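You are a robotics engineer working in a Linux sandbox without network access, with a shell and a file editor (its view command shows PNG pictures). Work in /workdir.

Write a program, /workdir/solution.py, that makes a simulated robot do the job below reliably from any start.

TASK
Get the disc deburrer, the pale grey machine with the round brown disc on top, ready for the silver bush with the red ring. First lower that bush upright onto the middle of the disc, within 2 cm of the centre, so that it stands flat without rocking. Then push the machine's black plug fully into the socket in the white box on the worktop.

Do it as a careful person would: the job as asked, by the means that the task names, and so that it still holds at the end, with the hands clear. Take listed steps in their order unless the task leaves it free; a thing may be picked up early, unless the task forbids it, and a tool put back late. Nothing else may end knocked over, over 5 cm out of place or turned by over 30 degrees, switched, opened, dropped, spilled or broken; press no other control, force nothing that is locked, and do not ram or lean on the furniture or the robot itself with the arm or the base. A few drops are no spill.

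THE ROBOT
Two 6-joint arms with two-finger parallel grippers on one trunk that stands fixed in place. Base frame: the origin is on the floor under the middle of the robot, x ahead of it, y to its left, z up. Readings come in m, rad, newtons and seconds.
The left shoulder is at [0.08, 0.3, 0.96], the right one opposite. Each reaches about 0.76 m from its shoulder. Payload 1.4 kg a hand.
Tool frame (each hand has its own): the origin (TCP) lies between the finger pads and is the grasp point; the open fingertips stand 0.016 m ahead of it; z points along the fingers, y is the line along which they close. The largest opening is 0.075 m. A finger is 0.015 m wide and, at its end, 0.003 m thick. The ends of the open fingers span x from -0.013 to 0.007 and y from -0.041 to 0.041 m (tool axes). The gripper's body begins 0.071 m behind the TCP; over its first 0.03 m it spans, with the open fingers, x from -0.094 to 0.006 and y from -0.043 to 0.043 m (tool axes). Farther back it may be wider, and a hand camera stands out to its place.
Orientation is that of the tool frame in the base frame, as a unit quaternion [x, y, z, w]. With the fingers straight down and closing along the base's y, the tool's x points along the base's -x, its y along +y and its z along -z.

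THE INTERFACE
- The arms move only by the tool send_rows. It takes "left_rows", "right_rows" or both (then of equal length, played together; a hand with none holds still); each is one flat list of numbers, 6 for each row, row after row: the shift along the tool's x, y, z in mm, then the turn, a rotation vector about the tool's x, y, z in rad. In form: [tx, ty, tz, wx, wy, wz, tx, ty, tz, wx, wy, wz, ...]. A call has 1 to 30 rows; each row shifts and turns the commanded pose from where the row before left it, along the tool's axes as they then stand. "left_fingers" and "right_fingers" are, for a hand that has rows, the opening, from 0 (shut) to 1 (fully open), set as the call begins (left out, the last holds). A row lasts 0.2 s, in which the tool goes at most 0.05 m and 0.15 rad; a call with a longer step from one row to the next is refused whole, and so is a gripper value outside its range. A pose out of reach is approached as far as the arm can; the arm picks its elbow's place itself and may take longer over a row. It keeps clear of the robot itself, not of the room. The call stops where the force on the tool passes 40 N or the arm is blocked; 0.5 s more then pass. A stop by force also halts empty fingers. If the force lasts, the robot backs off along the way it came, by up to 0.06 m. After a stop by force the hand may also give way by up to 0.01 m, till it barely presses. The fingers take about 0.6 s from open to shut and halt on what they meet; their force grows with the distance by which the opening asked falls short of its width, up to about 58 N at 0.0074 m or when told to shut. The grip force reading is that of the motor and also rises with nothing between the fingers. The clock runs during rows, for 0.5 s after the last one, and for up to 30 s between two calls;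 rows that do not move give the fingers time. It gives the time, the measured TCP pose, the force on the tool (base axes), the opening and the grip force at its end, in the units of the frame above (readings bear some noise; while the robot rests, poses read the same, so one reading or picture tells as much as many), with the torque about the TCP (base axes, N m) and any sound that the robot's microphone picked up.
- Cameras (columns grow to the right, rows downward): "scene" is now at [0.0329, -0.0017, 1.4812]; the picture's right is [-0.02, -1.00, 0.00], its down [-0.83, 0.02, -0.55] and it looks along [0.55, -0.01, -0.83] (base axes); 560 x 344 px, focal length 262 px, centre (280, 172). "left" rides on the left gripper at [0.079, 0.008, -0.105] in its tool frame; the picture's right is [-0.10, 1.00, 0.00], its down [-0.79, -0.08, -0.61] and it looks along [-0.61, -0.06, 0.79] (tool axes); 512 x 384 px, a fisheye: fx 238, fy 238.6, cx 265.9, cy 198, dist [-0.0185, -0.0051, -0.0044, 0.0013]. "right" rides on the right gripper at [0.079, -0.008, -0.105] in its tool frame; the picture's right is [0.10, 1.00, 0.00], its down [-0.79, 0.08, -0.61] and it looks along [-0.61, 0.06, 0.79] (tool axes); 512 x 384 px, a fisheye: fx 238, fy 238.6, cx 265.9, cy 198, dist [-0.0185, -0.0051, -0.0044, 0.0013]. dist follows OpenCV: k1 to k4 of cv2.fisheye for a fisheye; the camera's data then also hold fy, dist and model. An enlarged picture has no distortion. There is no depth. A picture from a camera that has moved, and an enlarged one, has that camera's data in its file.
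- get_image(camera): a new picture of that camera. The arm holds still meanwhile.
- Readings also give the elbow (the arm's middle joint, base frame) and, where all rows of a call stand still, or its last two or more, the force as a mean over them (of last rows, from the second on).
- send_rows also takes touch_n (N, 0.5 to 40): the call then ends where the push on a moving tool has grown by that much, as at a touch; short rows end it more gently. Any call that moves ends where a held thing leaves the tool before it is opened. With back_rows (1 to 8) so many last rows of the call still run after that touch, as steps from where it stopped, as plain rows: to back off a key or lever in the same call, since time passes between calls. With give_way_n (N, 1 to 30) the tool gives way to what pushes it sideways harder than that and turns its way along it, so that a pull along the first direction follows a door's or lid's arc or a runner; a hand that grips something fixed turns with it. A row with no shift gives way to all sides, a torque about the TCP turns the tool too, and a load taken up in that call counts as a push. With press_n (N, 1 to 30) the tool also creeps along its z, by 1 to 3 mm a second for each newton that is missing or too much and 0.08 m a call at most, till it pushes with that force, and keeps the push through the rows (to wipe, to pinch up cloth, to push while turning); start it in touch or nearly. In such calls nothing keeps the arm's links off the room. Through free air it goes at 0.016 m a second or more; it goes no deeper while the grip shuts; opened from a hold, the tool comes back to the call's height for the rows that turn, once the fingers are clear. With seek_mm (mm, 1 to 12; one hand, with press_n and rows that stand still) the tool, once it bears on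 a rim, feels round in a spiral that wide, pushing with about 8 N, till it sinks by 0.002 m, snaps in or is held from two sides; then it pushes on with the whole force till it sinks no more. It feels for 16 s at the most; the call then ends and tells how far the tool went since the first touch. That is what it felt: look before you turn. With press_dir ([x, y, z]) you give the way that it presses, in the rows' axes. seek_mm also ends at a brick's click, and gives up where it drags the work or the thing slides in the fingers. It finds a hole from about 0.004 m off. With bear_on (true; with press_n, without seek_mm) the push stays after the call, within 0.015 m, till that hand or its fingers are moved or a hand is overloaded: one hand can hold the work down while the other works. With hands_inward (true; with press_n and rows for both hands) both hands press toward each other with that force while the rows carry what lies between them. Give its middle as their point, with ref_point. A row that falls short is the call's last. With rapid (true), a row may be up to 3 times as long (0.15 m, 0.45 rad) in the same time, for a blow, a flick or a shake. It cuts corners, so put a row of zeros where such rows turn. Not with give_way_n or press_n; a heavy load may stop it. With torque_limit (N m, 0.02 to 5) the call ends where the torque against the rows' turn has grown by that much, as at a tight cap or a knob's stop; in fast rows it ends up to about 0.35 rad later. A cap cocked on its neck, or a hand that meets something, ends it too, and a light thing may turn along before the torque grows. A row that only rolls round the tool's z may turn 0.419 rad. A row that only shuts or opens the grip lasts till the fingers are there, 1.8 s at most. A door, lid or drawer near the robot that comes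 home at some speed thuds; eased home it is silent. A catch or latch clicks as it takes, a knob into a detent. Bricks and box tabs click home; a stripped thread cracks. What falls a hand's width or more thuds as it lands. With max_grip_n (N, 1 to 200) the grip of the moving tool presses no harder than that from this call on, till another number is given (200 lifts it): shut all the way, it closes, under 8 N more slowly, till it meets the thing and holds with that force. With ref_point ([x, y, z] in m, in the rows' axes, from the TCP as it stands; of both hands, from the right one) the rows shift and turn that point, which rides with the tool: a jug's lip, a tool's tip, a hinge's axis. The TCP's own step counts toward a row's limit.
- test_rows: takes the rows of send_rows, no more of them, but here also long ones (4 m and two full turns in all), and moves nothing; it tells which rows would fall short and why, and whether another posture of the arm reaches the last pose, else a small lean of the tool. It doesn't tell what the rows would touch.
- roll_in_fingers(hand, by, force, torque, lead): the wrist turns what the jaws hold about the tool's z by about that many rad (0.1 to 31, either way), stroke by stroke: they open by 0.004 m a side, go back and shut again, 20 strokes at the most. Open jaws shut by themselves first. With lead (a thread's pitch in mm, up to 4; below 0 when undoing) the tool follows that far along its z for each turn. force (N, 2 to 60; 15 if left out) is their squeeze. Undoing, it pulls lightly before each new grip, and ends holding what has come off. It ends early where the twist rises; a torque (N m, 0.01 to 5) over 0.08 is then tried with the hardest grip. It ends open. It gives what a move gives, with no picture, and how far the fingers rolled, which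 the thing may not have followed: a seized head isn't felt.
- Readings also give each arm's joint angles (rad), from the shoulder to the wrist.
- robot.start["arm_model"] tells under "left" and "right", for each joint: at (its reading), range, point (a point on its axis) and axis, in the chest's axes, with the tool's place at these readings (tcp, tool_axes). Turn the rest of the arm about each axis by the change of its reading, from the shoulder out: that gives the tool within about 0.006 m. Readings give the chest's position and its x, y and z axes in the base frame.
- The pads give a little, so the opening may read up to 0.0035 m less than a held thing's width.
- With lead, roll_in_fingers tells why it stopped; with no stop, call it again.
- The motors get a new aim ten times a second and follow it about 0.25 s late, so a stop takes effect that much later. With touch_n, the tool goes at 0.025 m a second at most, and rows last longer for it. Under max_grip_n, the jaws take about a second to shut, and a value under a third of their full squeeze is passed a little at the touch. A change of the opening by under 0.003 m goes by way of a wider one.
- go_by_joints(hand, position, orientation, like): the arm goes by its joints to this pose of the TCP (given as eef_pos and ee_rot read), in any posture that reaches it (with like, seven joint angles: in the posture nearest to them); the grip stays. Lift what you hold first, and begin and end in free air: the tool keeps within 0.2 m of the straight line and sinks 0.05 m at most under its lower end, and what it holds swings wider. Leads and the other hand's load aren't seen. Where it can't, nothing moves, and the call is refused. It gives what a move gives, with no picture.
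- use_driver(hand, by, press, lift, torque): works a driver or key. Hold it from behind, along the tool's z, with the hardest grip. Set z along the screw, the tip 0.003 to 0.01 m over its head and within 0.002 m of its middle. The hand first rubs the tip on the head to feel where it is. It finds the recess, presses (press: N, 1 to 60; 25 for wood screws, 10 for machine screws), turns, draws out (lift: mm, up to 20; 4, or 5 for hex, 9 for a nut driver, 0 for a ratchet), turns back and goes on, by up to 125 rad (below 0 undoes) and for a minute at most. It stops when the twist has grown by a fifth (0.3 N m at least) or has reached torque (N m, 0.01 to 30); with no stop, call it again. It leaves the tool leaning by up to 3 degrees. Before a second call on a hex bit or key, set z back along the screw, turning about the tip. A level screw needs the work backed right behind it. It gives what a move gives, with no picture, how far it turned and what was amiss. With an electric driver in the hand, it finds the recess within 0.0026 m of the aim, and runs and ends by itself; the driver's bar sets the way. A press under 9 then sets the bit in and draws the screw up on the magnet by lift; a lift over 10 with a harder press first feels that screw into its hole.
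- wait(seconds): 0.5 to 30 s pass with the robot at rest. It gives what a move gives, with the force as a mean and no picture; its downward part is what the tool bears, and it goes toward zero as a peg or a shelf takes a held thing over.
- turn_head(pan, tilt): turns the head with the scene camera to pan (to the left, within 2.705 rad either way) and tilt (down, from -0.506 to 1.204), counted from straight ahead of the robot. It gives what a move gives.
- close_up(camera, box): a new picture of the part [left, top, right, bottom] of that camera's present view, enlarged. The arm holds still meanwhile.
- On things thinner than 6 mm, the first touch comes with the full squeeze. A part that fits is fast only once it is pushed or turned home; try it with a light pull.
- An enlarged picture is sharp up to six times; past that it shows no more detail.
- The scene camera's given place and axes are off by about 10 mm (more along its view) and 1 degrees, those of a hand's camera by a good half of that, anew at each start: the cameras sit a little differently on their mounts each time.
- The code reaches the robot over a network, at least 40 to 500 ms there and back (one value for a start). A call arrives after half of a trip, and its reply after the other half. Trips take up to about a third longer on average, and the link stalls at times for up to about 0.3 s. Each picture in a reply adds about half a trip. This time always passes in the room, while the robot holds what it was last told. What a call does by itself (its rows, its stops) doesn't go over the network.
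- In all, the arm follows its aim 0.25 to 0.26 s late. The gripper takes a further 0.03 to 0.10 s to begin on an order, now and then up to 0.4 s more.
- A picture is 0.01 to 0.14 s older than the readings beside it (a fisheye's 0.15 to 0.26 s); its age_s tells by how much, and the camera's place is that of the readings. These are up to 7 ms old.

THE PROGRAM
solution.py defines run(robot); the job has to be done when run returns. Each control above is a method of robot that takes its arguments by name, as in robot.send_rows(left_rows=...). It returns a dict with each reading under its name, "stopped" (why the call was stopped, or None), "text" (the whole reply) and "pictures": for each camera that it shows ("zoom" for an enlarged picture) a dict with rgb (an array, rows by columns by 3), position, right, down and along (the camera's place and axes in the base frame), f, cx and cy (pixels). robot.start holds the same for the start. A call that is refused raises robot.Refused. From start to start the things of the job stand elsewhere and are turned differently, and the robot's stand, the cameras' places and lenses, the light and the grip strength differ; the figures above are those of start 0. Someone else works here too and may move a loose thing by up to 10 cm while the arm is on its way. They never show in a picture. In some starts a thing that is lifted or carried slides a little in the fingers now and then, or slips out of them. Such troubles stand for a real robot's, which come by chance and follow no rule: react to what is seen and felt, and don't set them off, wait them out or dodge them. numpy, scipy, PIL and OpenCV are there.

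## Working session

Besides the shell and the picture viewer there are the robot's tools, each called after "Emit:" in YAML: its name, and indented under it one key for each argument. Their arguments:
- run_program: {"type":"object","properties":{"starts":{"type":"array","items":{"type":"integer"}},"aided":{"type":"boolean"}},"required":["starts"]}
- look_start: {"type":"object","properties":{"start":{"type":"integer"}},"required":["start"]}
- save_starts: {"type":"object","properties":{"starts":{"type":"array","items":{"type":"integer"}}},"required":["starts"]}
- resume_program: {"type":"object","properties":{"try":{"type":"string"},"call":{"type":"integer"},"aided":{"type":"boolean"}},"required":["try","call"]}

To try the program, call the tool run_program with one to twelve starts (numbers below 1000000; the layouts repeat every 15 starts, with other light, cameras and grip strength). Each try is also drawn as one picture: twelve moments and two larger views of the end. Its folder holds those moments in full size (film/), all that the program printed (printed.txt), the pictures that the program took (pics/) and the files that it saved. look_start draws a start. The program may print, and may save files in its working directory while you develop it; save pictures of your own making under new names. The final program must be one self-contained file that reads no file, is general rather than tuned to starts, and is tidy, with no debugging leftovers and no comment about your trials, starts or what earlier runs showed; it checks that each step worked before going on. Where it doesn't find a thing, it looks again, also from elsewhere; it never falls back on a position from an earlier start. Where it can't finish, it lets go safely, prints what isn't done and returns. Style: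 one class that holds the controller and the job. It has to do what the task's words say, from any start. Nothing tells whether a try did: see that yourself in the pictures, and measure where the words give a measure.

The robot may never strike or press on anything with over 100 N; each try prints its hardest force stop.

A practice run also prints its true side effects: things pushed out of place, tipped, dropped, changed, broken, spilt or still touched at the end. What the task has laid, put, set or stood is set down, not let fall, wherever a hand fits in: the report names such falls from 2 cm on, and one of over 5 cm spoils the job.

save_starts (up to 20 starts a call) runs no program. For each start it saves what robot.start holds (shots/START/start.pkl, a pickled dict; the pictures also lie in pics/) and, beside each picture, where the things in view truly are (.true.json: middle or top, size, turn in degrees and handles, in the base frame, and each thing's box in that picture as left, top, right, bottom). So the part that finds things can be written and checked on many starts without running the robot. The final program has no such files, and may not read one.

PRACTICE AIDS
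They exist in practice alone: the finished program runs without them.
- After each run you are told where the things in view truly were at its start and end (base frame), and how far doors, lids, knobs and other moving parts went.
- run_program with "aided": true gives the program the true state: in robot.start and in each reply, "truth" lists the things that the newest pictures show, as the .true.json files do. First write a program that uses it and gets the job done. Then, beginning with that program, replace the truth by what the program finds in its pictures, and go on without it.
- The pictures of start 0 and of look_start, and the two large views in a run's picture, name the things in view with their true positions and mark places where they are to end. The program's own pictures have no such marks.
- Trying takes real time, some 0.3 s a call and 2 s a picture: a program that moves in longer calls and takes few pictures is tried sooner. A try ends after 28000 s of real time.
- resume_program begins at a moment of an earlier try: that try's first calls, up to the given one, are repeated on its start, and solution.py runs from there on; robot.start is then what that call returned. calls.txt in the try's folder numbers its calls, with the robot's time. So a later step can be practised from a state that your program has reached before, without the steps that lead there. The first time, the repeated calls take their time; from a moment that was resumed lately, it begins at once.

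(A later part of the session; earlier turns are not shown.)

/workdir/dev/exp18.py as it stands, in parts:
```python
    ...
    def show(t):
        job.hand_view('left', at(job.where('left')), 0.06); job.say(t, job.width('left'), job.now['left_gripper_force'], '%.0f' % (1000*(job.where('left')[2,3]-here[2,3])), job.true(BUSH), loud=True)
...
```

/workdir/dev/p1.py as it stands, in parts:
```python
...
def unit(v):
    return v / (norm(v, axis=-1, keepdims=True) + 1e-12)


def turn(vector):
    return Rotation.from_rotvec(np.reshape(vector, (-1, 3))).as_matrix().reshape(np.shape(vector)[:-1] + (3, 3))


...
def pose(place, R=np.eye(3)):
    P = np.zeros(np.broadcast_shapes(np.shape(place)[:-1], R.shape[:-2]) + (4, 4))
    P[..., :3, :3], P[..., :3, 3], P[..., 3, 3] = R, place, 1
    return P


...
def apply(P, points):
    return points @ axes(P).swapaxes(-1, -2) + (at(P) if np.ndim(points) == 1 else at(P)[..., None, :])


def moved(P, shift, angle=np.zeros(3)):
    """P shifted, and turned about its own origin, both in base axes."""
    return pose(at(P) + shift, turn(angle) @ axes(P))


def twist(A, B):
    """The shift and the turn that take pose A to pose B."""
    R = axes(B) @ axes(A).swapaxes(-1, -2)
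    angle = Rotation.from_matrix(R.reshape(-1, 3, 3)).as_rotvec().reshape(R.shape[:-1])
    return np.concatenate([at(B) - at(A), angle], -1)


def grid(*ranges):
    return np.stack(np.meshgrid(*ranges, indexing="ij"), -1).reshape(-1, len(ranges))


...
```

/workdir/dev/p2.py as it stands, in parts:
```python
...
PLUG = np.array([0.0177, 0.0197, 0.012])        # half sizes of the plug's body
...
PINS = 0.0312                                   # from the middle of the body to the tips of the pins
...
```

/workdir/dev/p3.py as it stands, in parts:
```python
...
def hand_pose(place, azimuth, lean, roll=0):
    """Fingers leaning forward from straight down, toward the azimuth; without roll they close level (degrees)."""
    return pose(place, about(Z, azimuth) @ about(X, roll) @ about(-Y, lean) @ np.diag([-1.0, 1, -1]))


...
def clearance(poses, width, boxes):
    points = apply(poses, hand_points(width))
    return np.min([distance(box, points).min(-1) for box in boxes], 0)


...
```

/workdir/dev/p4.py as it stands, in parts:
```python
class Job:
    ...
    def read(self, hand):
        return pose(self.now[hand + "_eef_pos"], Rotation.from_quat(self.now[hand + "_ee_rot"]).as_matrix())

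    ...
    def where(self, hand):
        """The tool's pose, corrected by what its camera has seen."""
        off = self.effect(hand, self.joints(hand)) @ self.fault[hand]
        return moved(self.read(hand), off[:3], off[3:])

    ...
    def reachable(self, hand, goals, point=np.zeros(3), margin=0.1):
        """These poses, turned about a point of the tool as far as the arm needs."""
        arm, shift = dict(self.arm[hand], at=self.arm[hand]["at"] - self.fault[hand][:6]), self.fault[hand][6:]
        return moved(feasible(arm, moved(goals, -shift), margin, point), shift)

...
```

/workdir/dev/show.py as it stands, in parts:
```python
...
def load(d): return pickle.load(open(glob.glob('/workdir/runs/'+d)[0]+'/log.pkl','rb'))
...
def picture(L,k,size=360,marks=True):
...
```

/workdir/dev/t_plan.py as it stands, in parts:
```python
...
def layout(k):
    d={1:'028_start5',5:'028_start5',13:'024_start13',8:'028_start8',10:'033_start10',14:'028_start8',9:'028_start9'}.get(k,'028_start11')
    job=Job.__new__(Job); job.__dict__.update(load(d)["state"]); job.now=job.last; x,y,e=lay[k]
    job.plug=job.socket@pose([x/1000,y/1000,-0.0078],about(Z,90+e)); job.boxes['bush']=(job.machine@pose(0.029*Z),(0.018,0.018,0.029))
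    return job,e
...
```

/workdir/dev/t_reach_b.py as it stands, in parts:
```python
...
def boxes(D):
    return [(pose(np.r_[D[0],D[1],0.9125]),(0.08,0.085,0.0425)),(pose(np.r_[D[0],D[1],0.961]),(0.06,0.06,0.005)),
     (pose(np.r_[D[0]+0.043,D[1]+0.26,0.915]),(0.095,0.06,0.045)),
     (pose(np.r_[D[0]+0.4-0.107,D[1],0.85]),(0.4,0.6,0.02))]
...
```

```bash
cd /workdir/dev; cat p6.py
```

```text
    # ------------------------------------------------------------ the plug (right hand)

    def socket_bearings(self, margin=0.012):
        corners = apply(self.socket, grid((-0.042, 0.042), (-0.042, 0.042), [0]))
        cam = self.hand_view("right", corners, margin)
        cam["screens"].append(cuboid(self.plug, PLUG + 0.002))
        socket = self.bearings("right", cam, find_socket, self.socket, 0.42)
        if socket is not None:
            self.white["right"] = plate_colour(cam, socket)
        return socket is not None

    def plug_in(self, cam, name, groups, sigma, trust, least=9, **options):
        """Take the plug's pose from a picture, trying each group of poses. Tells whether it shows."""
        cam["screens"] += self.screens("socket", "case")
        guesses = sum((plug_guesses(cam, poses, self.white[name], 6, **options) for poses in groups), [])
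        found = find_plug(cam, guesses, self.white[name], sigma, self.plug, trust)
        self.tell(found)  # dev
        if found["score"] < 0.55 or found["worth"] < least:
            return False
        self.plug, self.unsure = found["pose"], sightline(cam, found["pose"])
        return True

    def plug_poses(self, span, step, leans):
        """Poses near the plug's last one: on the worktop with each range of lean, on the socket's box, and in the socket."""
        places, turns = self.surface(at(self.plug), span, step), about(Z, np.arange(0, 180, 15))
        low, plate = places[places[:, 2] < self.table + 0.01], places[np.abs(places[:, 2] - self.socket[2, 3]) < 0.001]
        groups = [resting(low, leanings(*lean)[:, None] @ turns) for lean in leans]
        return groups + [resting(plate, leanings(*leans[0])[:, None] @ turns), self.seat(np.arange(0, 0.02, 0.002))]

    def plug_from_head(self):
        """Search all that the cord reaches, with the hand aside."""
        self.go("right", hand_pose(at(self.socket) + [-0.08, -0.15, 0.12], 45, 45))
        self.tag = 'aside'  # dev
        self.socket_bearings(0.05)
        centre, sigma = at(self.socket) + [0.07, 0, 0], spread((0.005, 0.005, 0.001), 8)
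        cam = self.head_view(centre, 0.3)
        self.white["scene"] = plate_colour(cam, self.socket)
        for leans in ([(0, 0)], [(0, 0), (10, 45), (50, 100)]):
            self.tag = 'head'  # dev
            self.plug = pose(centre)
            if self.plug_in(cam, "scene", self.plug_poses(0.11, 0.004, leans), sigma, 0, 18 if len(leans) == 1 else 6):
                self.tag = 'head2'  # dev
                if self.plug_in(self.head_view(at(self.plug), 0.15), "scene", self.plug_poses(0.03, 0.003, leans), sigma, 2):
                    return
        raise RuntimeError("the plug is not to be seen")

    def plug_at_hand(self, span):
        """Look for the plug near its last place."""
        self.socket_bearings()
        cam = self.hand_view("right", at(self.plug), 0.035 + span)
        offsets = np.arange(-0.008, 0.009, 0.002)
        groups = [moved(self.plug, grid(offsets, offsets) @ cam["pose"][:3, :2].T)] + self.plug_poses(span, 0.004, [(0, 45)])
        return self.plug_in(cam, "right", groups, spread((0.002, 0.002, 0.0015), 6), 6)

    def plug_in_fingers(self, span, degrees, trust):
        """Find how the plug lies in the fingers. Gripped flat on two faces, it can only swing."""
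        here, held, width = self.where("right"), self.plug_held, self.width("right")
        k = np.argmax(np.abs(held[1, :2]))
        flat = abs(width - 2 * PLUG[k]) < 0.0009
        swings = np.radians(np.arange(-degrees, degrees + 1, 5 if flat else 10))
        others, offsets = [0] if flat else swings, np.arange(-span, span + 0.001, 0.003)
        held = moved(held, -held[1, 3] * Y, flat * np.cross(held[:3, k], Y) * np.sign(held[1, k]))
        poses = moved(held, grid(offsets, [-0.002, 0, 0.002], offsets)[:, None], grid(others, swings, others))
        sigma = np.kron(np.eye(2), axes(here)) * spread(span / 4 + 0.001, (0.7, 4, 0.7) if flat else 5)
        self.plug = here @ held
        cam = self.hand_view("right", at(self.plug) - 0.005 * Z, 0.045)
        if not self.plug_in(cam, "right", [here @ poses.reshape(-1, 4, 4)], sigma, trust, turns=[0]):
            return False
        self.say('held', _mm(twist(self.plug_held, inv(here) @ self.plug)), self.width('right'))  # dev
        self.plug_held = inv(here) @ self.plug
        return True

    def plug_across(self):
        """Where the hand does not hide the held plug from the head, better its pose by that second line of sight."""
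        cam, here = self.head_view(at(self.plug), 0.15), self.where("right")
        cam["screens"] = hand_solids(here, self.width("right"))
        sigma, line = np.diag(spread(0, 2)), np.linalg.eigh(self.unsure)[1][:, -1]
        sigma[:3, :3] = np.linalg.cholesky(2 * self.unsure)
        guesses = moved(self.plug, np.outer(np.arange(-0.012, 0.013, 0.003), line))
        found = max((fit(cam, plug_outline, P, sigma, 0.002, self.plug, 0.0003) for P in guesses), key=merit)
        self.tell(found, 'across')  # dev
        if found["score"] > 0.6 and found["shown"] > 0.45:
            self.plug, self.plug_held = found["pose"], inv(here) @ found["pose"]
            self.unsure = inv(inv(self.unsure) + inv(sightline(cam, self.plug)))

    def cord_heading(self, plug):
        """How far a plug is turned from its seat, counted the way that does not wind the cord round it."""
        return (heading(-axes(self.socket).T @ plug[:3, 1]) + 140) % 360 - 140

    def seating(self, held):
        """What speaks against seating a plug that is held like this: how far askew it has to go in, and want of room."""
        plugs, pins = self.seat(np.array([[-0.004], [0.012]])), apply(held, -PINS * Z)
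        hands = self.reachable("right", plugs @ inv(held), pins)
        askew = twist(plugs[0], hands[0] @ held)[..., 3:] / np.radians([7, 7, 4])
        return (askew ** 2).sum(-1) + self.crowding(hands[1], breadth(held) + 0.004)

    def plan_plug(self, tried):
        """Choose a grip that the hand can take where the plug stands and keep into the socket, and an opening.
        The fingers may come a little askew: the plug turns to them as they shut."""
        grips, swivel, cost = plug_grips()
        cost += self.seating(inv(grips))
        k, yaw, roll = grid(range(len(grips)), np.arange(-18, 19, 6), np.arange(-25, 26, 5)).T
        flat = swivel[k] % 90 == 0
        cost = cost[k] + (yaw / np.where(flat, 18, 1)) ** 2 + (roll / np.where(flat, 20, 14)) ** 2
        use = (cost < 16) & (np.abs(self.cord_heading(self.plug) + swivel[k] + yaw - 12) < 130)
        grips, cost, swivel, yaw, roll = grips[k[use]], cost[use], swivel[k[use]], yaw[use], roll[use]
        hands = self.plug @ pose(0 * Z, about(Z, yaw) @ turn(np.radians(roll)[:, None] * (about(Z, swivel) @ Y))) @ grips
        opening = np.minimum(breadth(inv(hands) @ self.plug) + 0.012, FULL)
        short = norm(twist(hands, self.reachable("right", hands, margin=0.07)), axis=1)
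        tight = norm(twist(hands, self.reachable("right", hands, margin=0.25)), axis=1)
        cost += (short / 0.04) ** 2 + (tight / 0.09) ** 2 + 0.2 * norm(twist(self.where("right"), hands)[:, 3:], axis=1)
        for before in tried:
            cost += 0.5 * np.exp(-(norm(twist(before, hands) / spread(0.02, 20), axis=1)) ** 2)
        use = np.argsort(cost)[:5000]
        best = use[np.argmin(cost[use] + self.crowding(hands[use], opening[use] - 0.006))]
        self.say('plan e %.0f swivel %.0f lean %.0f h %.0f yaw %.0f roll %.0f az %.0f open %.0f gap %.1f short %.1f seat %.2f cost %.2f' % (self.cord_heading(self.plug), swivel[best], 180 - tilt(grips[best]), 1000 * apply(grips[best], 0.016 * Z)[2], yaw[best], roll[best], (heading(hands[best, :3, 1]) + 90) % 360 - 180, opening[best] * 1000, 1000 * clearance(hands[best], opening[best], self.boxes.values()), np.degrees(short[best]), self.seating(inv(grips[best])[None])[0], cost[best]), _mm(at(grips[best])), len(cost), loud=True)  # dev
        self.plug_held = inv(grips[best])
        spare = clearance(hands[best], opening[best], self.boxes.values())
        return hands[best], min(FULL, opening[best] + np.clip(2 * spare - 0.004, 0, 0.008))

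    def take_plug(self, tried):
        """Grip and lift the plug. Tells whether the fingers hold it."""
        grip, opening = self.plan_plug(tried)
        for _ in range(3):
            here, before = self.where("right"), grip
            above = moved(here, max(0, grip[2, 3] + 0.05 - here[2, 3]) * Z)
            above, hover = self.reachable("right", np.array([above, raised(grip, 0.05)]), margin=0.25)
            self.go("right", above, hover, opening=opening)
            self.settle("right", hover, (0.003, 0.003, 0.006), 2)
            self.tag = 'hover'  # dev
            if not self.plug_at_hand(0.024):
                return False
            grip, opening = self.plan_plug(tried)
            if norm(twist(before, grip) / spread(0.02, 20)) < 1:
                break
        tried.append(grip)
        self.fingers("right", opening)
        self.settle("right", self.reachable("right", raised(grip, 0.025), margin=0.18), (0.002, 0.002, 0.004), 3)
        self.plug_stood = self.plug
        self.tag = 'low'  # dev
        if self.plug_at_hand(0.008) and norm(twist(self.plug_stood, self.plug) / spread(0.01, 15)) > 1:
            return False
        grip = self.reachable("right", moved(grip, at(self.plug) - at(self.plug_stood)), margin=0.05)
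        self.settle("right", self.reachable("right", raised(grip, 0.012)), (0.002, 0.002, 0.004), 3)
        self.settle("right", grip, 0.002, 4)
        self.say('at', self.true()); self.snap(self.hand_view("right", at(self.plug), 0.05), 'at')  # dev
        width = self.fingers("right", 0)
        self.say('width %.1f for %.1f' % (1000 * width, 1000 * breadth(self.plug_held)), self.true(), loud=True)  # dev
        if not -0.003 < width - breadth(self.plug_held) < 0.0025:
            return False
        self.tag = 'lifted'  # dev
        self.go("right", self.reachable("right", moved(grip, 0.05 * Z), margin=0.2), speed=0.06)
        self.plug_in_fingers(0.009, 30, 3)
        return self.holds_plug()

    def holds_plug(self):
        return 0.03 < self.width("right") < 0.058

    def holding(self, plug):
        """The hand's pose that gives the held plug this pose, or as nearly as the arm can."""
        return self.reachable("right", plug @ inv(self.plug_held), apply(self.plug_held, -PINS * Z), 0.08)

    def aloft(self, plug):
        """A pose of the plug above this one, where the cord hangs free of the socket's box and is not yet taut."""
        plug = moved(plug, (self.socket[2, 3] + PINS + 0.035 - plug[2, 3]) * Z)
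        cord = apply(plug, -0.033 * Y) - apply(self.machine, CORD_ROOT)
        return moved(plug, -unit(cord) * max(0, norm(cord) - CORD))

    def seat(self, depth=0.0):
        """The plug's pose on the middle of the socket, with the cord leaving to the back and the pins so deep."""
        return self.socket @ pose(np.multiply.outer(PINS - depth, Z), about(Z, 90))

    def pins(self, known=()):
        """Where the plug's pins end, from the middle of the socket, given that they end at zero on the known axes."""
        tips, known = apply(self.plug, -PINS * Z) - at(self.socket), list(known)
        return tips - self.unsure[:, known] @ inv(self.unsure[np.ix_(known, known)]) @ tips[known]

    def sunk(self):
        """How deep the pins are in the socket."""
        shift = self.pins((0, 1)) - self.pins()
        agrees = shift @ inv(self.unsure + 0.001 ** 2 * np.eye(3)) @ shift < 12
        return -self.pins((0, 1))[2] * (agrees and tilt(self.plug) < 18 and abs(self.cord_heading(self.plug)) < 15)

    def hold_at(self, goal, within, tries):
        """Bring the held plug's pins to a pose."""
        self.settle("right", self.holding(goal), within, tries, apply(self.plug_held, -PINS * Z))

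    def sight(self, span, degrees):
        self.socket_bearings()
        if not (self.holds_plug() and (self.plug_in_fingers(span, degrees, 5) or self.plug_in_fingers(0.012, 30, 2))):
            return False
        self.plug_across()
        return True

    def carry_plug(self, goal, gap):
        """Take the held plug up, round and across, and down to a gap above a pose."""
        start = self.where("right") @ self.plug_held
        share, spin = np.linspace(0, 1, 4), self.cord_heading(goal) - self.cord_heading(start)
        path = pose(at(start) + np.outer(share ** 2, at(goal) - at(start)), about(Z, share * spin) @ axes(levelled(start)))
        self.go("right", *[self.holding(self.aloft(P)) for P in path], self.holding(moved(goal, (gap + 0.008) * Z)), speed=0.1)
        if self.holds_plug():
            self.hold_at(moved(goal, gap * Z), (0.003, 0.003, 0.005), 3)

    def put_plug(self):
        """Put the held plug into the socket, or else back where it stood."""
        cost = self.seating(self.plug_held[None])[0]
        self.say('seating %.2f' % cost, loud=True)  # dev
        if cost < 8:
            self.carry_plug(self.seat(), 0.012)
            self.tag = 'over'  # dev
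            if self.sight(0.006, 20) and self.insert():
                return
        if self.holds_plug():
            self.carry_plug(self.plug_stood, 0.01)
            self.hold_at(moved(self.plug_stood, 0.002 * Z), (0.004, 0.004, 0.003), 3)
            self.say('stand', self.true(), loud=True)  # dev

    def push(self, force):
        """Press the held plug down with a little twist to and fro, ease off and look. Tells whether it is still held."""
        self.exert("right", -force, speed=0.05)
        pins = pose(apply(self.read("right") @ self.plug_held, -PINS * Z))
        self.glide("right", pins @ pose(0 * Z, about(Z, np.array([5, -5, 0]))) @ inv(pins) @ self.aim["right"], 0.05)
        self.ease("right")
        self.tag = 'pushed'  # dev
        seen = self.sight(0.003, 10)
        self.say('pushed', force, _mm(self.pins()), 'sunk %.1f' % (1000 * self.sunk()), self.true(), loud=True)  # dev
        return seen

    def insert(self):
        """Feel for the holes, each time allowing for where the pins came down before. Tells whether they are in."""
        allowance = 0 * X
        for _ in range(10):
            self.hold_at(moved(self.seat(), allowance + 0.005 * Z), (0.0015, 0.0015, 0.003), 4)
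            self.tag = 'aim'  # dev
            if not self.sight(0.003, 10):
                return False
            self.hold_at(moved(self.seat(), allowance + 0.003 * Z), (0.001, 0.001, 0.003), 5)
            self.say('aimed', _mm(apply(self.where('right') @ self.plug_held, -PINS * Z) - at(self.socket)), self.true(), loud=True)  # dev
            self.glide("right", [moved(self.aim["right"], -0.005 * Z)], 0.02)
            if not self.push(10) or 0.0015 < self.sunk() < 0.006 and not self.push(16):
                return False
            if self.sunk() > 0.004:
                return True
            allowance = np.clip(allowance - 0.7 * self.pins([2]), -0.006, 0.006)
            self.exert("right", 0)
            self.glide("right", [moved(self.aim["right"], 0.006 * Z)], 0.03)
        return False

    def press_home(self, force):
        """Push on the plug's back with the shut fingertips, gently at first and then briefly with this force."""
        tip, top = np.array([0.005, 0, 0.016]), apply(self.seat(self.sunk()), 0.012 * Z)
        azimuth, lean = grid(np.arange(-20, 41, 5), np.arange(10, 60, 5)).T
        poses = hand_pose(top, azimuth, lean) @ pose(-tip)
        goal = poses[np.argmin(self.strain("right", poses, 0.0) + (lean / 70) ** 2)]
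        self.go("right", moved(goal, 0.025 * Z), speed=0.08, opening=0)
        self.settle("right", moved(goal, 0.01 * Z), (0.003, 0.003, 0.005), 2, tip)
        self.socket_bearings()
        self.settle("right", moved(goal, 0.003 * Z), (0.0015, 0.0015, 0.004), 4, tip)
        self.glide("right", [moved(self.aim["right"], -0.006 * Z)], 0.03)
        if self.exert("right", -8) and self.exert("right", -16):
            self.say('tip', _mm(apply(self.where('right'), tip) - at(self.socket)), self.true(), loud=True)  # dev
            if (np.abs(apply(self.where("right"), tip) - at(self.socket)) < (0.011, 0.011, 0.037)).all():
                self.exert("right", -force, speed=0.24)
            self.say('pressed', self.now['right_ft_force'], _mm(apply(self.where('right'), tip) - at(self.socket)), self.true(), loud=True)  # dev
        self.force["right"] = 0.0
        self.go("right", self.reachable("right", moved(goal, 0.04 * Z)), speed=0.2)

    def step_back(self):
        """Let go of the plug, rise clear of it and see where it is."""
        self.fingers("right", max(0.06, self.width("right")))
        self.say('open', self.true(), loud=True)  # dev
        self.force["right"], here = 0.0, self.where("right")
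        high = moved(here, max(0.01, self.socket[2, 3] + 0.075 - here[2, 3]) * Z)
        view = hand_pose(at(self.socket) + [-0.01, 0, 0.08], 10, 35)
        self.go("right", self.reachable("right", high, margin=0.2), self.reachable("right", view, margin=0.2), speed=0.1)
        self.tag = 'left'  # dev
        self.plug = self.seat(0.01)
        if not (self.plug_at_hand(0.008) and self.sunk() > 0.002):
            self.plug_from_head()

    def plug_up(self):
        self.calibrate("right", -1)
        self.plug_from_head()
        tried, forces = [], [42, 38, 32]
        for _ in range(6):
            if self.sunk() > 0.002 and forces:
                self.press_home(forces.pop())
            elif self.take_plug(tried):
                self.put_plug()
            self.step_back()
            self.say('sunk %.1f' % (1000 * self.sunk()), loud=True)  # dev
            if self.sunk() > (0.015 if self.snapped else 0.018):
                self.say('DONE', self.true(), loud=True)  # dev
                return
        raise RuntimeError("the plug is not in its socket")

    def work(self):
        self.survey()
        self.stand_bush()
        self.park("left")
        self.plug_up()
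        self.park("right")
```

```bash
cd /workdir/dev; cat p5.py; cat pinch.py; cat t_plan.py; cat sm.sh ed.py
```

```text
    # ------------------------------------------------------------ the bush (left hand)

    def machine_bearings(self):
        corners = apply(self.machine, grid((-0.08, 0.08), (-0.085, 0.085), (-0.06, 0)))
        self.bearings("left", self.hand_view("left", corners, 0.02), find_machine, self.machine, 0.6)

    def bush_from_head(self):
        """Search the worktop round the machine, with the hand aside."""
        for place, azimuth in (([-0.18, 0.22, 0.12], -25), ([-0.2, 0.38, 0.14], -35), ([-0.22, 0.1, 0.16], 0)):
            self.go("left", self.reachable("left", hand_pose(at(self.machine) + place, azimuth, 45)))
            self.tag = 'first'  # dev
            self.machine_bearings()
            for side in (0.1, 0.25, -0.1):
                centre = at(self.machine) + [-0.03, side, -0.06]
                cam = self.head_view(centre, 0.45)
                cam["screens"] = self.screens("case", "bin")
                for lying, step in ((False, 0.002), (True, 0.003)):
                    poses = bush_poses(cam, self.surface(centre, 0.2, step), lying)
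                    found = find_bush(cam, poses, spread((0.01, 0.01, 0.003), (2, 2, 5)))
                    if found["score"] > 0.58:
                        return found["pose"]
        raise RuntimeError("the bush is not to be seen")

    def bush_at_hand(self, expected, span, degrees):
        """The bush as the left camera sees it, near an expected pose, or None."""
        cam = self.hand_view("left", apply(expected, np.outer((0, BUSH_HEIGHT), Z)), 0.025 + span)
        offsets, turns = np.linspace(-span, span, 13), np.radians(np.linspace(-degrees, degrees, 7))
        middle = pose(BUSH_HEIGHT / 2 * Z)
        poses = moved(expected @ middle, grid(offsets, offsets, offsets)[:, None], np.outer(turns, self.where("left")[:3, 1]))
        found = find_bush(cam, poses.reshape(-1, 4, 4) @ inv(middle), spread(0.006, 3))
        self.say('bush %.2f %.2f' % (found['score'], found['shown']))  # dev
        return found["pose"] if found["score"] > 0.45 else None

    def plan_bush(self, bush):
        """The hand's pose on the bush, as low as there is room for, from which it also reaches the disc."""
        height, azimuth, lean = np.meshgrid((0.025, 0.031, 0.049), np.arange(-80, 51, 5), np.arange(25, 71, 5), indexing="ij")
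        grips, ends = [hand_pose(at(P) + height[..., None] * Z, azimuth, lean) @ pose(-0.003 * Z) for P in (bush, self.machine)]
        cost = self.strain("left", grips, 0.048, 0.12) + self.strain("left", ends, 0.048).min(1, keepdims=True)
        cost += (azimuth / 250) ** 2 + ((lean - 45) / 45) ** 2 + (height - 0.025) / 0.02
        self.say('plan bush', np.round(cost.min(), 2), [v.flat[cost.argmin()] for v in (height, azimuth, lean)], loud=True)  # dev
        return grips.reshape(-1, 4, 4)[cost.argmin()]

    def plan_righting(self, bush):
        """The hand's pose on the neck of the lying bush, with the pads clear of the barrel so that it can swing."""
        along = unit(bush[:3, 2] * [1, 1, 0])
        back, askew, lean, roll = grid((0, 180), np.arange(-20, 21, 10), np.arange(0, 66, 5), np.arange(-25, 26, 5)).T
        neck, azimuth = apply(bush, RING * Z), heading(along) + back + askew
        below = about(Z, azimuth) @ about(X, roll) @ (-0.008 * Z)
        grips = hand_pose(neck + below, azimuth, lean, roll) @ pose([-0.007, 0, -0.016])
        pad = apply(inv(bush) @ grips, pad_points()[0])
        lowest = np.where(norm(pad[..., :2], axis=-1) < 0.012, pad[..., 2], np.inf).min(1)
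        grips = moved(grips, np.outer(0.04 - lowest, along))
        cost = self.strain("left", grips, 0.038, 0.06) + (askew / 15) ** 2 + (roll / 20) ** 2 + ((lean - 20 - back / 6) / 45) ** 2
        self.say('plan righting', np.round(cost.min(), 2), [v[cost.argmin()] for v in (azimuth, askew, lean, roll)], loud=True)  # dev
        return grips[cost.argmin()]

    def reach_bush(self, bush, grip, opening):
        """Bring the open fingers round the bush, looking at it on the way down. Tells whether it was still there."""
        self.go("left", self.reachable("left", moved(grip, max(0.05, self.table + 0.16 - grip[2, 3]) * Z)), opening=opening)
        for rise, span in ((0.05, 0.014), (0.025, 0.008)):
            hover = self.reachable("left", raised(grip, rise))
            self.go("left", hover, speed=0.08)
            self.settle("left", hover, (0.002, 0.002, 0.004), 4)
            self.tag = 'rise %g' % rise  # dev
            seen = self.bush_at_hand(bush, span, 3)
            if seen is None:
                return False
            shift = apply(seen, BUSH_HEIGHT / 2 * Z) - apply(bush, BUSH_HEIGHT / 2 * Z)
            self.say('bush shift', _mm(shift), 'tilt %.1f' % tilt(seen), self.true(BUSH))  # dev
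            bush, grip = moved(bush, shift), moved(grip, shift)
        self.settle("left", self.reachable("left", raised(grip, 0.012)), (0.002, 0.002, 0.005), 3)
        self.settle("left", self.reachable("left", grip), 0.002)
        self.bush_held = inv(self.where("left")) @ bush
        return True

    def holds_bush(self):
        return 2 * NECK - 0.006 < self.width("left") < 2 * BARREL + 0.003

    def swing_bush(self, grip, angle):
        """From this grip on the lying bush, take its neck so many degrees over the edge of its foot.
        As far as there is room, the hand turns along and levels its fingers."""
        bush, shares = grip @ self.bush_held, np.linspace(0, angle / 90, 4)
        neck, edge = apply(bush, 0.05 * Z), at(bush) - BARREL * Z
        pivot, across = apply(inv(grip), neck), unit(np.cross(neck - edge, Z))
        helping = np.cross(grip[:3, 1], across) * np.sign(grip[:3, 1] @ across) + 0.3 * across
        swing = pose(edge, about(across, angle)) @ pose(-edge)
        goals = moved(grip @ pose(pivot), apply(swing, neck) - neck, np.outer(shares, helping)) @ pose(-pivot)
        cost = self.strain("left", goals, 2 * NECK) + (norm(helping) * (1 - shares) / 0.4) ** 2
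        goal, self.force["left"] = self.reachable("left", goals[cost.argmin()], pivot), 1.0 * (angle > 0)
        self.go("left", goal, speed=0.04)
        self.settle("left", goal, 0.003, 3, pivot)
        self.say('arc', angle, self.width('left'), self.true(BUSH), loud=True)  # dev
        return swing @ bush

    def right_bush(self, bush):
        """Stand the lying bush up, with a squeeze that lifts its neck and yet lets it swing."""
        if not self.reach_bush(bush, self.plan_righting(bush), 0.04):
            return
        grip, opening = self.where("left"), 2 * NECK - 0.0009
        for _ in range(4):
            self.fingers("left", opening)
            self.tag = 'swung'  # dev
            seen = self.bush_at_hand(self.swing_bush(grip, 25), 0.012, 25)
            if seen is None or tilt(seen) < 81:
                for angle in (45, 62, 76, 88):
                    self.swing_bush(grip, angle)
                return
            opening += 0.00025 * np.sign(seen[2, 3] - self.table - BARREL - 0.008)
            self.swing_bush(grip, 0)
            self.fingers("left", 0.032)

    def set_bush(self):
        """Grip the bush, carry it over the machine and lower it onto the middle of the disc. Tells whether it got there."""
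        self.fingers("left", 0)
        self.say('bush width %.1f' % (1000 * self.width('left')), self.true(BUSH), loud=True)  # dev
        here = self.where("left")
        bush, self.force["left"] = here @ self.bush_held, BUSH_WEIGHT
        if not self.holds_bush() or not self.go("left", moved(here, (self.machine[2, 3] + 0.025 - bush[2, 3]) * Z), speed=0.1):
            return False
        turns = np.arange(-100, 101, 5)
        for _ in range(2):
            self.tag = 'held'  # dev
            bush = self.bush_at_hand(self.where("left") @ self.bush_held, 0.012, 20)
            if bush is None or not self.holds_bush():
                return False
            self.say('in hand', _mm(twist(self.where('left') @ self.bush_held, bush)), self.width('left'), self.true(BUSH), loud=True)  # dev
            self.bush_held = inv(self.where("left")) @ bush
            ends = pose(at(self.machine), about(Z, turns) @ axes(levelled(bush))) @ inv(self.bush_held)
            end = ends[np.argmin(self.strain("left", ends, FULL) + (turns / 300) ** 2)]
            over = moved(end, max(0.025, self.machine[2, 3] + 0.05 - (end @ self.mount["left"])[2, 3]) * Z)
            if len(turns) > 1:
                if not self.go("left", over, speed=0.1):
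                    return False
                self.settle("left", over, 0.004, 2)
                self.machine_bearings()
                turns = np.zeros(1)
        self.go("left", moved(end, 0.018 * Z), speed=0.05)
        self.settle("left", moved(end, 0.012 * Z), (0.002, 0.002, 0.004), 3)
        self.settle("left", moved(end, 0.005 * Z), (0.002, 0.002, 0.003), 3)
        self.say('low', self.true(BUSH), loud=True)  # dev
        if not self.holds_bush():
            return False
        self.set_down("left")
        self.say('down', _mm(twist(end, self.where('left'))), self.true(BUSH), loud=True)  # dev
        self.fingers("left", FULL)
        return True

    def let_go(self, hand, opening, rise):
        """Open the fingers and lift them clear."""
        self.fingers(hand, opening)
        self.force[hand], here = 0.0, self.where(hand)
        self.go(hand, self.reachable(hand, moved(here, rise * Z - 0.015 * unit(here[:3, 2] * [1, 1, 0]))), speed=0.08)

    def stand_bush(self):
        self.calibrate("left", 1)
        for _ in range(10):
            bush = self.bush_from_head()
            self.say('bush from head', _mm(at(bush) - at(self.machine)), self.true(BUSH), loud=True)  # dev
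            if norm(at(bush) - at(self.machine)) < 0.014 and tilt(bush) < 8:
                self.boxes["bush"] = (bush @ pose(BUSH_HEIGHT / 2 * Z), (BARREL, BARREL, BUSH_HEIGHT / 2))
                return
            if tilt(bush) > 45:
                self.right_bush(bush)
            elif self.reach_bush(bush, self.plan_bush(bush), 0.052) and self.set_bush():
                self.go("left", raised(self.where("left"), 0.015) @ pose(-0.06 * Z), speed=0.08)
                continue
            self.say('failed', self.width('left'), self.true(BUSH), loud=True)  # dev
            self.let_go("left", 0.052, max(0.02, self.table + 0.18 - self.where("left")[2, 3]))
        raise RuntimeError("the bush does not stand on the middle of the disc")


def pinch_pose(job, psi, L, R, px, pz):
    return job.plug @ hand_pose(0 * Z, -psi - 90, L, -R) @ pose([-px, 0, -pz])

def pinch(job, psi, L, R, px, pz, opening, back=0.0, steps=(0,), lift=True, **kw):
    grip = pinch_pose(job, psi, L, R, px, pz)
    ahead = unit(np.cross(grip[:3, 1], Z))
    near = job.reachable("right", grip, margin=0.05)
    job.say('PINCH', psi, L, R, 'short %.1f gap %.1f' % (np.degrees(norm(twist(grip, near))), 1000 * clearance(near, opening, job.boxes.values())), loud=True)
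    grip = near
    R_ = lambda P, m=0.12: job.reachable("right", P, margin=m)
    job.go("right", R_(raised(moved(grip, -back * ahead), 0.05), 0.2), opening=opening)
    job.settle("right", R_(raised(moved(grip, -back * ahead), 0.025)), (0.002, 0.002, 0.004), 3)
    before = job.plug; job.tag = 'low'
    job.plug_at_hand(0.008)
    grip = R_(moved(grip, at(job.plug) - at(before)), 0.05)
    job.settle("right", R_(raised(moved(grip, -back * ahead), 0.012)), (0.002, 0.002, 0.004), 3)
    if back:
        job.settle("right", R_(moved(grip, -back * ahead)), 0.003, 3)
        job.say('behind', job.true(), loud=True)
        for share in (0.66, 0.33):
            job.go("right", R_(moved(grip, -back * ahead * share)), speed=0.03)
            job.settle("right", R_(moved(grip, -back * ahead * share)), 0.003, 2)
            job.snap(job.hand_view("right", at(job.plug), 0.05), 'slide'); job.say('slide', job.true(), loud=True)
    job.settle("right", grip, 0.002, 4)
    job.say('at', _mm(twist(grip, job.where('right'))), job.true(), loud=True); job.snap(job.hand_view("right", at(job.plug), 0.05), 'at')
    for w in steps:
        job.fingers("right", w, **kw)
        job.say('shut %.0f: %.1f F%.0f' % (w * 1000, job.width('right') * 1000, job.now['right_gripper_force']), job.true(), loud=True)
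    job.snap(job.hand_view("right", at(job.plug), 0.05), 'shut')
    if lift:
        job.go("right", R_(moved(grip, 0.04 * Z), 0.1), speed=0.06)
        job.say('lift %.1f' % (job.width('right') * 1000), job.true(), loud=True)
        job.snap(job.hand_view("right", at(job.plug) + 0.035 * Z, 0.05), 'lift')

def true_plug(job):
    t = {t['name']: t for t in job.now['truth']}['disc deburrer plug']; ref = job.T0['socket']['centre']
    return job.socket @ pose([t['centre'][0] - ref[0], t['centre'][1] - ref[1], -0.0078], about(Z, t['yaw'])), t.get('tilt', 0)

def trial(job, psi, L, R, grip_n, px=-0.008, pz=-0.001, opening=0.072):
    job.hand_view("right", at(job.plug), 0.05)
    job.plug, tl = true_plug(job)
    if tl > 20:
        raise RuntimeError('toppled')
    R_ = lambda P, m=0.12: job.reachable("right", P, margin=m)
    grip = R_(pinch_pose(job, psi, L, R, px, pz), 0.05)
    job.go("right", R_(moved(job.where("right"), (grip[2, 3] + 0.05 - job.where("right")[2, 3]) * Z), 0.2), R_(raised(grip, 0.05), 0.2), opening=opening)
    job.settle("right", R_(raised(grip, 0.03)), (0.002, 0.002, 0.004), 3)
    before = job.plug; job.tag = 'low'
    job.plug_at_hand(0.008)
    grip = R_(moved(grip, at(job.plug) - at(before)), 0.05)
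    job.settle("right", R_(raised(grip, 0.012)), (0.002, 0.002, 0.004), 3)
    job.settle("right", grip, 0.002, 4)
    n = axes(job.plug).T @ job.where('right')[:3, 1]
    job.say('TRIAL', psi, L, R, grip_n, 'w0 %.1f' % (2000 * np.abs(n) @ PLUG), 'miss', _mm(twist(grip, job.where('right'))[:3]), job.true(), loud=True)
    job.fingers("right", 0, max_grip_n=grip_n); w = [job.width('right')]
    job.fingers("right", 0); w.append(job.width('right')); t1 = job.true()
    if grip_n < 100:
        job.fingers("right", 0, max_grip_n=200); w.append(job.width('right'))
    job.snap(job.hand_view("right", at(job.plug), 0.05), 'shut %d %d %d' % (psi, R, grip_n))
    job.say('  ->', _mm(np.array(w)), t1, job.true(), loud=True)
    for o in (job.width('right') + 0.004, job.width('right') + 0.012, opening):
        job.fingers("right", o)
exec(open('/workdir/dev/show.py').read().split("if __name__")[0])
exec(open('/workdir/dev/p4.py').read()+open('/workdir/dev/p5.py').read()+open('/workdir/dev/p6.py').read())
def _mm(t): return np.round(t * [1000, 1000, 1000, 57.3, 57.3, 57.3][:len(t)], 1)
Job.tell=lambda *a: None
Job.say=lambda s,*a,**k: print(*a)
lay=[(75,30,-91),(73,-13,-99),(109,7,-55),(94,12,-65),(89,9,-1),(81,-19,141),(95,7,64),(72,-16,-78),(85,-5,137),(103,2,-117),(92,-35,24),(109,26,122),(114,11,6),(106,-4,-87),(87,-32,193)]
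def layout(k):
    d={1:'028_start5',5:'028_start5',13:'024_start13',8:'028_start8',10:'033_start10',14:'028_start8',9:'028_start9'}.get(k,'028_start11')
    job=Job.__new__(Job); job.__dict__.update(load(d)["state"]); job.now=job.last; x,y,e=lay[k]
    job.plug=job.socket@pose([x/1000,y/1000,-0.0078],about(Z,90+e)); job.boxes['bush']=(job.machine@pose(0.029*Z),(0.018,0.018,0.029))
    return job,e
if __name__=='__main__':
  for k in map(int,sys.argv[1:] or range(15)):
    job,e=layout(k); t=time.time(); print('%2d'%k,end=' '); job.plan_plug([])
  print(time.time()-t)
#!/bin/bash
# sm.sh RUN [starts] : loud lines
r=$1; shift; for d in $(if [ $# = 0 ]; then ls -dv /workdir/runs/${r}_start*; else for s in "$@"; do echo /workdir/runs/${r}_start$s; done; fi); do echo "== $(basename $d)"; grep '^\*' $d/lines.txt | sed -E 's/^\* *//; s/ +/ /g; s/\[ /[/g; s/\.0 / /g; s/\. / /g; s/\.\]/]/g; s/stopped in row [0-9]+ \([a-z]+ hand\): //; s/SEND //; s/TRUE/T/; s/^([0-9]+) [0-9.]+ /\1 /; s/ gap .* cost/ cost/; s/ \(hand on something outside\); the c//' | cut -c1-${W:-125}; done
def sub(f,a,b):
    s=open(f).read(); assert s.count(a)==1,(f,a,s.count(a)); open(f,'w').write(s.replace(a,b))
def between(f,a,b,new):
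    s=open(f).read(); i=s.index(a); j=s.index(b,i) if b else len(s); open(f,'w').write(s[:i]+new+s[j:])
```

```bash
cd /workdir/dev; export OMP_NUM_THREADS=1; time python3 t_plan.py 2>&1 | cut -c1-150; cat show.py | head -60
```

```text
 0 plan e -91 swivel 90 lean 40 h -7 yaw 12 roll -10 az 10 open 61 gap -2.3 short 0.0 seat 0.21 cost 1.90 [-23.3   0.    5.6] 19558
 1 plan e -99 swivel 90 lean 50 h -2 yaw 6 roll 0 az -3 open 55 gap 0.1 short 0.0 seat 2.79 cost 4.18 [-22.7   0.    7.9] 16538
 2 plan e -55 swivel 90 lean 40 h -7 yaw 0 roll 0 az 34 open 51 gap 13.4 short 0.0 seat 0.21 cost 1.13 [-23.3   0.    5.6] 23397
 3 plan e -65 swivel 90 lean 40 h -7 yaw 0 roll -5 az 24 open 53 gap 6.8 short 0.0 seat 0.21 cost 1.22 [-23.3   0.    5.6] 22620
 4 plan e -1 swivel -0 lean 35 h -7 yaw 0 roll -5 az -2 open 49 gap 5.3 short 0.0 seat 0.20 cost 0.65 [-0.   3.4  5.9] 27255
 5 plan e 141 swivel -58 lean 55 h -8 yaw 0 roll 25 az 83 open 69 gap -9.9 short 0.0 seat 2.79 cost 8.51 [0.7 0.4 1.6] 9689
 6 plan e 64 swivel 0 lean 45 h -6 yaw 0 roll 5 az 63 open 49 gap 7.2 short 0.0 seat 0.19 cost 0.60 [-0.   4.2  5.2] 23823
 7 plan e -78 swivel 53 lean 40 h -7 yaw 0 roll 0 az -26 open 65 gap 4.1 short 0.0 seat 0.24 cost 1.64 [-0.5  0.4  4.8] 20312
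 8 plan e 137 swivel 0 lean 5 h -3 yaw -6 roll 10 az 132 open 55 gap 3.0 short 0.0 seat 0.18 cost 1.60 [-0.   0.5 13. ] 14158
 9 plan e -117 swivel 90 lean 35 h -7 yaw 12 roll -10 az -15 open 61 gap 1.6 short 0.0 seat 1.06 cost 2.74 [-24.1   0.    5.9] 15414
10 plan e 24 swivel 0 lean 30 h -8 yaw 0 roll 0 az 25 open 47 gap 18.0 short 0.0 seat 0.20 cost 0.43 [-0.   3.   6.2] 28546
11 plan e 122 swivel -53 lean 50 h -6 yaw 0 roll 10 az 68 open 68 gap 3.8 short 0.0 seat 0.56 cost 2.51 [0.6 0.5 4.6] 18121
12 plan e 6 swivel 0 lean 40 h -7 yaw 0 roll -5 az 5 open 49 gap 9.0 short 0.0 seat 0.20 cost 0.67 [-0.   3.9  5.6] 27255
13 plan e -87 swivel 90 lean 45 h -6 yaw 0 roll 0 az 3 open 51 gap 11.0 short 0.0 seat 2.80 cost 3.67 [-22.6   0.    5.2] 17811
14 plan e 193 swivel -58 lean 5 h -8 yaw 0 roll 5 az 136 open 66 gap -0.8 short 0.0 seat 0.31 cost 3.26 [-0.1 -0.   8. ] 5512
1.842003583908081
# show.py run_dir [fn substr] [first:last] : tiles the logged fits
exec(open('/workdir/dev/dv.py').read())
import glob
SH=dict(find_socket='socket_outline',find_machine='machine_outline',find_bush='bush_outline',find_plug='plug_outline',find_held_plug='held_outline')
def load(d): return pickle.load(open(glob.glob('/workdir/runs/'+d)[0]+'/log.pkl','rb'))
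def camof(L,e):
    c=e['cam']; R=axes(c['pose'])
    cam=camera(dict(rgb=L['pics'][e['pic']],right=R[:,0],down=R[:,1],along=R[:,2],position=at(c['pose']),f=c['f'],cx=c['centre'][0],cy=c['centre'][1])); cam['screens']=[cuboid(*b) if isinstance(b,tuple) else b for b in c['screens']]; return cam
def picture(L,k,size=360,marks=True):
    rgb=L['pics'][k]; im=gam(rgb,0.7).copy(); txt=''
    for e in L['log']:
        if e['pic']!=k: continue
        o=e['out']; o=o[0][0] if isinstance(o,tuple) else o
        txt=txt or '%d t%.0f %s'%(k,e['t'],e['tag'])
        if o and o['pose'] is not None:
            txt+=' %s%.2f'%(e['fn'][5],o['score'])
            _,uv,_,_,_,w,_=seen_as(camof(L,e),globals()[SH[e['fn']]],o['pose'])
            for q in uv[w>0]*marks: cv2.circle(im,tuple(int(round(x*16)) for x in q),16,(0,255,0) if e['fn'] in('find_socket','find_machine') else (255,0,255),-1,cv2.LINE_AA,4)
    if rgb.shape[0]!=344: im=im[::-1,::-1]
    im=cv2.resize(im,None,fx=size/im.shape[1],fy=size/im.shape[1],interpolation=cv2.INTER_AREA).copy()
    cv2.putText(im,txt,(3,14),0,0.45,(0,0,0),3); cv2.putText(im,txt,(3,14),0,0.45,(255,255,0),1)
    return im
if __name__=='__main__':
    ims=[]; size=int(sys.argv[1])
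    for spec in sys.argv[2:]:
        d,_,sel=spec.partition('@'); L=load(d); ks=list(range(len(L['pics'])))
        if sel: ks=eval('ks[%s]'%sel) if ':' in sel else [ks[int(i)] for i in sel.split(',')]
        ims+=[picture(L,k,size) for k in ks]
    tile(ims,max(1,min(len(ims),1300//size)),'/workdir/dev/t.png')
real	0m58.847s
user	0m56.777s
sys	0m1.526s
```

```bash
cd /workdir/dev; export OMP_NUM_THREADS=1; cat > t_q.py <<'E'
exec(open('/workdir/dev/show.py').read().split("if __name__")[0])
ims=[]
for d in ['058_start11','058_start14','058_start5','049_start8']:
    L=load(d)
    for tag in ('head2','hover'):
        k=[e['pic'] for e in L['log'] if e['tag']==tag and e['fn']=='find_plug'][0]
        ims.append(cv2.resize(picture(L,k,400,False),(400,260 if tag=='head2' else 400)))
ims=[np.vstack(ims[i:i+2]) for i in range(0,8,2)]
cv2.imwrite('t.png',np.hstack(ims)[...,::-1])
E
python3 t_q.py
```

```text
(no output)
```

View /workdir/dev/t.png

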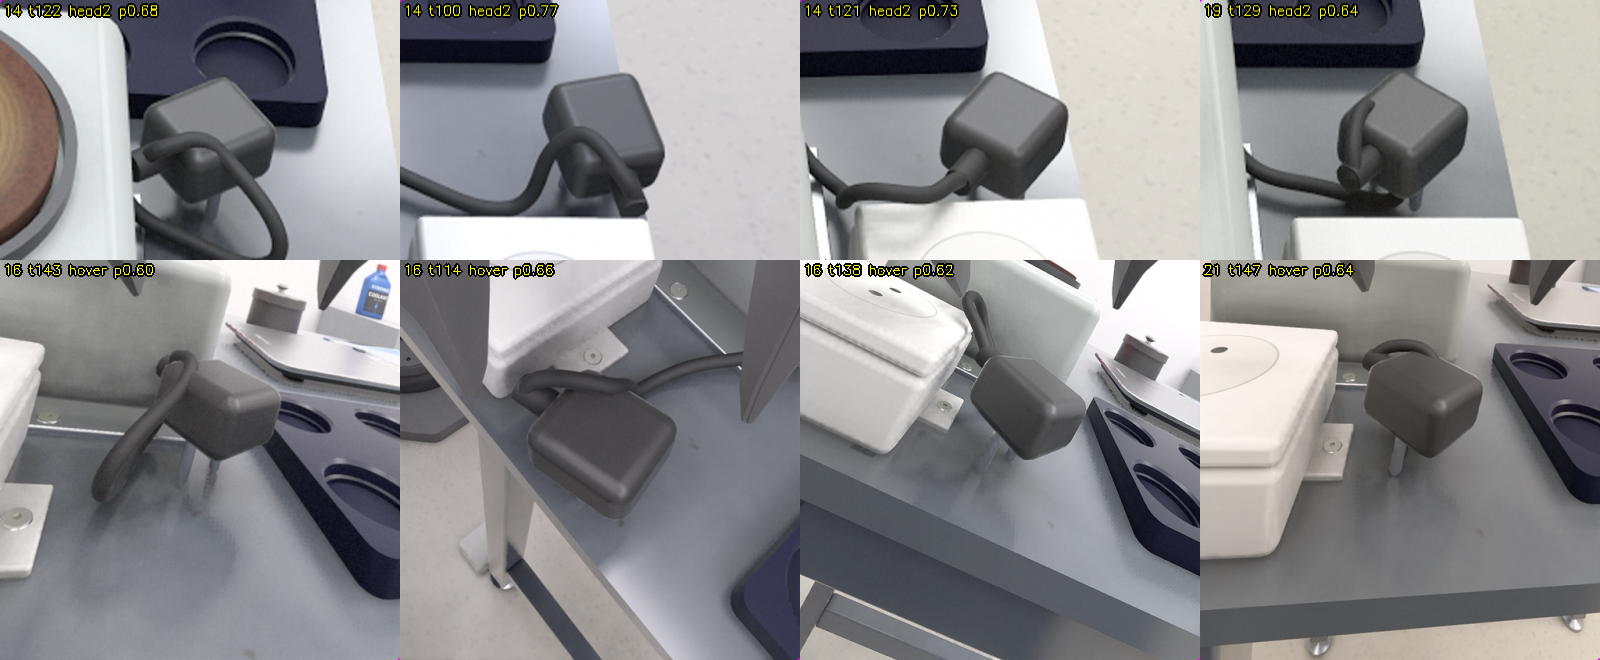

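```bash
cd /workdir/dev; export OMP_NUM_THREADS=1; cat > t_g.py <<'E'
exec(open('/workdir/dev/t_plan.py').read().split("if __name__")[0])
def inside(p):  # margin inside the pad outline, tool frame
    x,z=p[...,0],p[...,2]
    return np.minimum(np.minimum(0.016-z,0.007-x),(x+0.005+1.08*(0.016-z))/1.472)
def outcome(n,phi):
    s=np.where(n<0,-1,1); n=np.abs(n)
    for _ in range(2):
        d=unit(PLUG*(n>1e-6)); ang=np.degrees(np.arccos(np.clip((n*d).sum(-1),-1,1)))
        t=np.where(n>1e-6,n/(d+1e-12),np.inf).min(-1,keepdims=True)
        m=n-t*d; go=(ang>phi)[:,None]
        n=np.where(go,unit(np.where(m>1e-6,m,0)),n)
    return n*s
corners=grid((-1,1),(-1,1),(-1,1))*PLUG
g=grid(*[np.linspace(-1,1,9)]*3); SURF=g[np.abs(g).max(1)==1]*PLUG
a=np.radians(np.arange(0,360,30)); STUBP=np.array([[0.0053*np.cos(t),y,0.0018+0.0053*np.sin(t)] for t in a for y in (-0.022,-0.026,-0.03,-0.033)])
def search(k,psis,Rs,Ls,top=12,ymin=None,maxcost=8):
    job,e=layout(k)
    psi,R,L=grid(psis,Rs,Ls).T
    H=hand_pose(np.zeros((len(psi),3)),-psi-90,L,-R); n=H[:,:3,1]
    use=np.abs(e-psi-12)<135
    psi,R,L,H,n=[v[use] for v in (psi,R,L,H,n)]
    T=job.plug@H
    short=np.degrees(norm(twist(T,job.reachable('right',T,margin=0.07)),axis=1))
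    tight=np.degrees(norm(twist(T,job.reachable('right',T,margin=0.25)),axis=1))
    use=short<3
    psi,R,L,H,n,short,tight=[v[use] for v in (psi,R,L,H,n,short,tight)]
    nf=outcome(n,15); ax=np.cross(n,nf); Q=pose(0*n,turn(unit(ax)*np.arcsin(np.clip(norm(ax,axis=1,keepdims=True),0,1))))
    F=Q@H
    plugs=job.seat(np.array([[-0.004]])); held=inv(F)
    hands=job.reachable('right',plugs@F,apply(held,-PINS*Z)); ask=np.degrees(twist(plugs[0],hands[0]@held)[:,3:])
    seat=((ask/[7,7,4])**2).sum(1)
    use=np.argsort(seat+(short/2.3)**2+(tight/8)**2)[:600]
    rows=[]
    off=grid(np.arange(-0.024,0.008,0.002),[0],np.arange(-0.012,0.026,0.002))
    for i in use:
        if seat[i]>maxcost: continue
        P0=apply(inv(H[i]),SURF); P1=apply(inv(F[i]),SURF); S=apply(inv(H[i]),STUBP); S1=apply(inv(F[i]),STUBP)
        w0,w1=P0[:,1].max(),P1[:,1].max()
        m=[]; 
        for sg in (1,-1):
            pts=P1[sg*P1[:,1]>w1-0.0006]; mm=inside(pts[None]+off[:,None])
            m.append(np.sort(mm,1)[:,-min(len(pts),3 if len(pts)<20 else 12)])
        mf=np.minimum(*m)
        conf=np.degrees(np.arccos(np.clip(n[i]@nf[i],-1,1)))
        m0=np.min([inside(P0[sg*P0[:,1]>w0-0.001][None]+off[:,None]).max(1) for sg in (1,-1)],0)
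        st=np.concatenate([S[np.abs(S[:,1])>w0-0.002],S1[np.abs(S1[:,1])>w1-0.002],[[1,0,1]]]); ms=-inside(st[None]+off[:,None]).max(1)
        G=H[i]@pose(-off); GF=F[i]@pose(-off)
        gap=clearance(job.plug@G,2*w0+0.006,job.boxes.values())
        sh=hands[0,i]@pose(-off); gs=clearance(moved(sh,-0.012*Z),2*w1+0.004,job.boxes.values())
        c=np.exp(-(mf-0.002)/0.002)+np.exp(-(ms-0.001)/0.002)+np.exp(-gap/0.005)+np.exp(-gs/0.005)+(conf>15)*np.exp(-m0/0.003)
        cm=0*c+1
        if ymin is not None:
            C=apply(inv(H[i]),ymin); C=C[np.abs(C[:,1])>w0-0.005]; 
            if len(C): cm=-inside(C[None]+off[:,None]).max(1)-0.0035; c+=np.exp(-cm/0.002)
        j=c.argmin()
        rows.append((c[j]+seat[i]+(short[i]/2.3)**2+(tight[i]/8)**2+(conf/30)**2,psi[i],R[i],L[i],off[j,0]*1e3,off[j,2]*1e3,conf,np.round(np.abs(nf[i]),2),short[i],tight[i],ask[i],*[min(99,1e3*v[j]) for v in (mf,m0,ms,gap,gs,cm)]))
    rows.sort(key=lambda r:r[0]); seen={}
    for r in rows:
        key=(tuple(r[7]>0),round(r[1]/12))
        seen[key]=seen.get(key,0)+1
        if seen[key]<=2 and top>0:
            top-=1
            print('c%.1f psi%3d R%3d L%3d px%3d pz%3d conf%2.0f n%s short%.0f/%.0f ask%s pad %.0f/%.0f stub %.0f gap %.0f/%.0f cord %.0f'%(r[:7]+(str((r[7]*100).astype(int)),)+r[8:10]+(str(r[10].round().astype(int)),)+r[11:]))
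if __name__=='__main__':
    for k in map(int,sys.argv[1:]):
        print('layout',k); t=time.time()
        strand=None
        if k==11:
            K=np.array([(8,-20,16),(17,-7,14),(27,-3,8),(38,1,1),(45,3,-7)])/1e3; strand=np.vstack([np.linspace(a,b,4) for a,b in zip(K,K[1:])])
        search(k,np.arange(-18,105,3),np.arange(-12,43,3),np.arange(-20,66,5),8,strand)
E
time python3 t_g.py 14 11 5 8
```

```text
Traceback (most recent call last):
  File "/workdir/dev/t_g.py", line 1, in <module>
    exec(open('/workdir/dev/t_plan.py').read().split("if __name__")[0])
    ~~~~^^^^^^^^^^^^^^^^^^^^^^^^^^^^^^^^^^^^^^^^^^^^^^^^^^^^^^^^^^^^^^^
  File "<string>", line 1
    exec(open('/workdir/dev/show.py').read().split("
                                                   ^
SyntaxError: unterminated string literal (detected at line 1)

real	0m0.049s
user	0m0.035s
sys	0m0.012s
```

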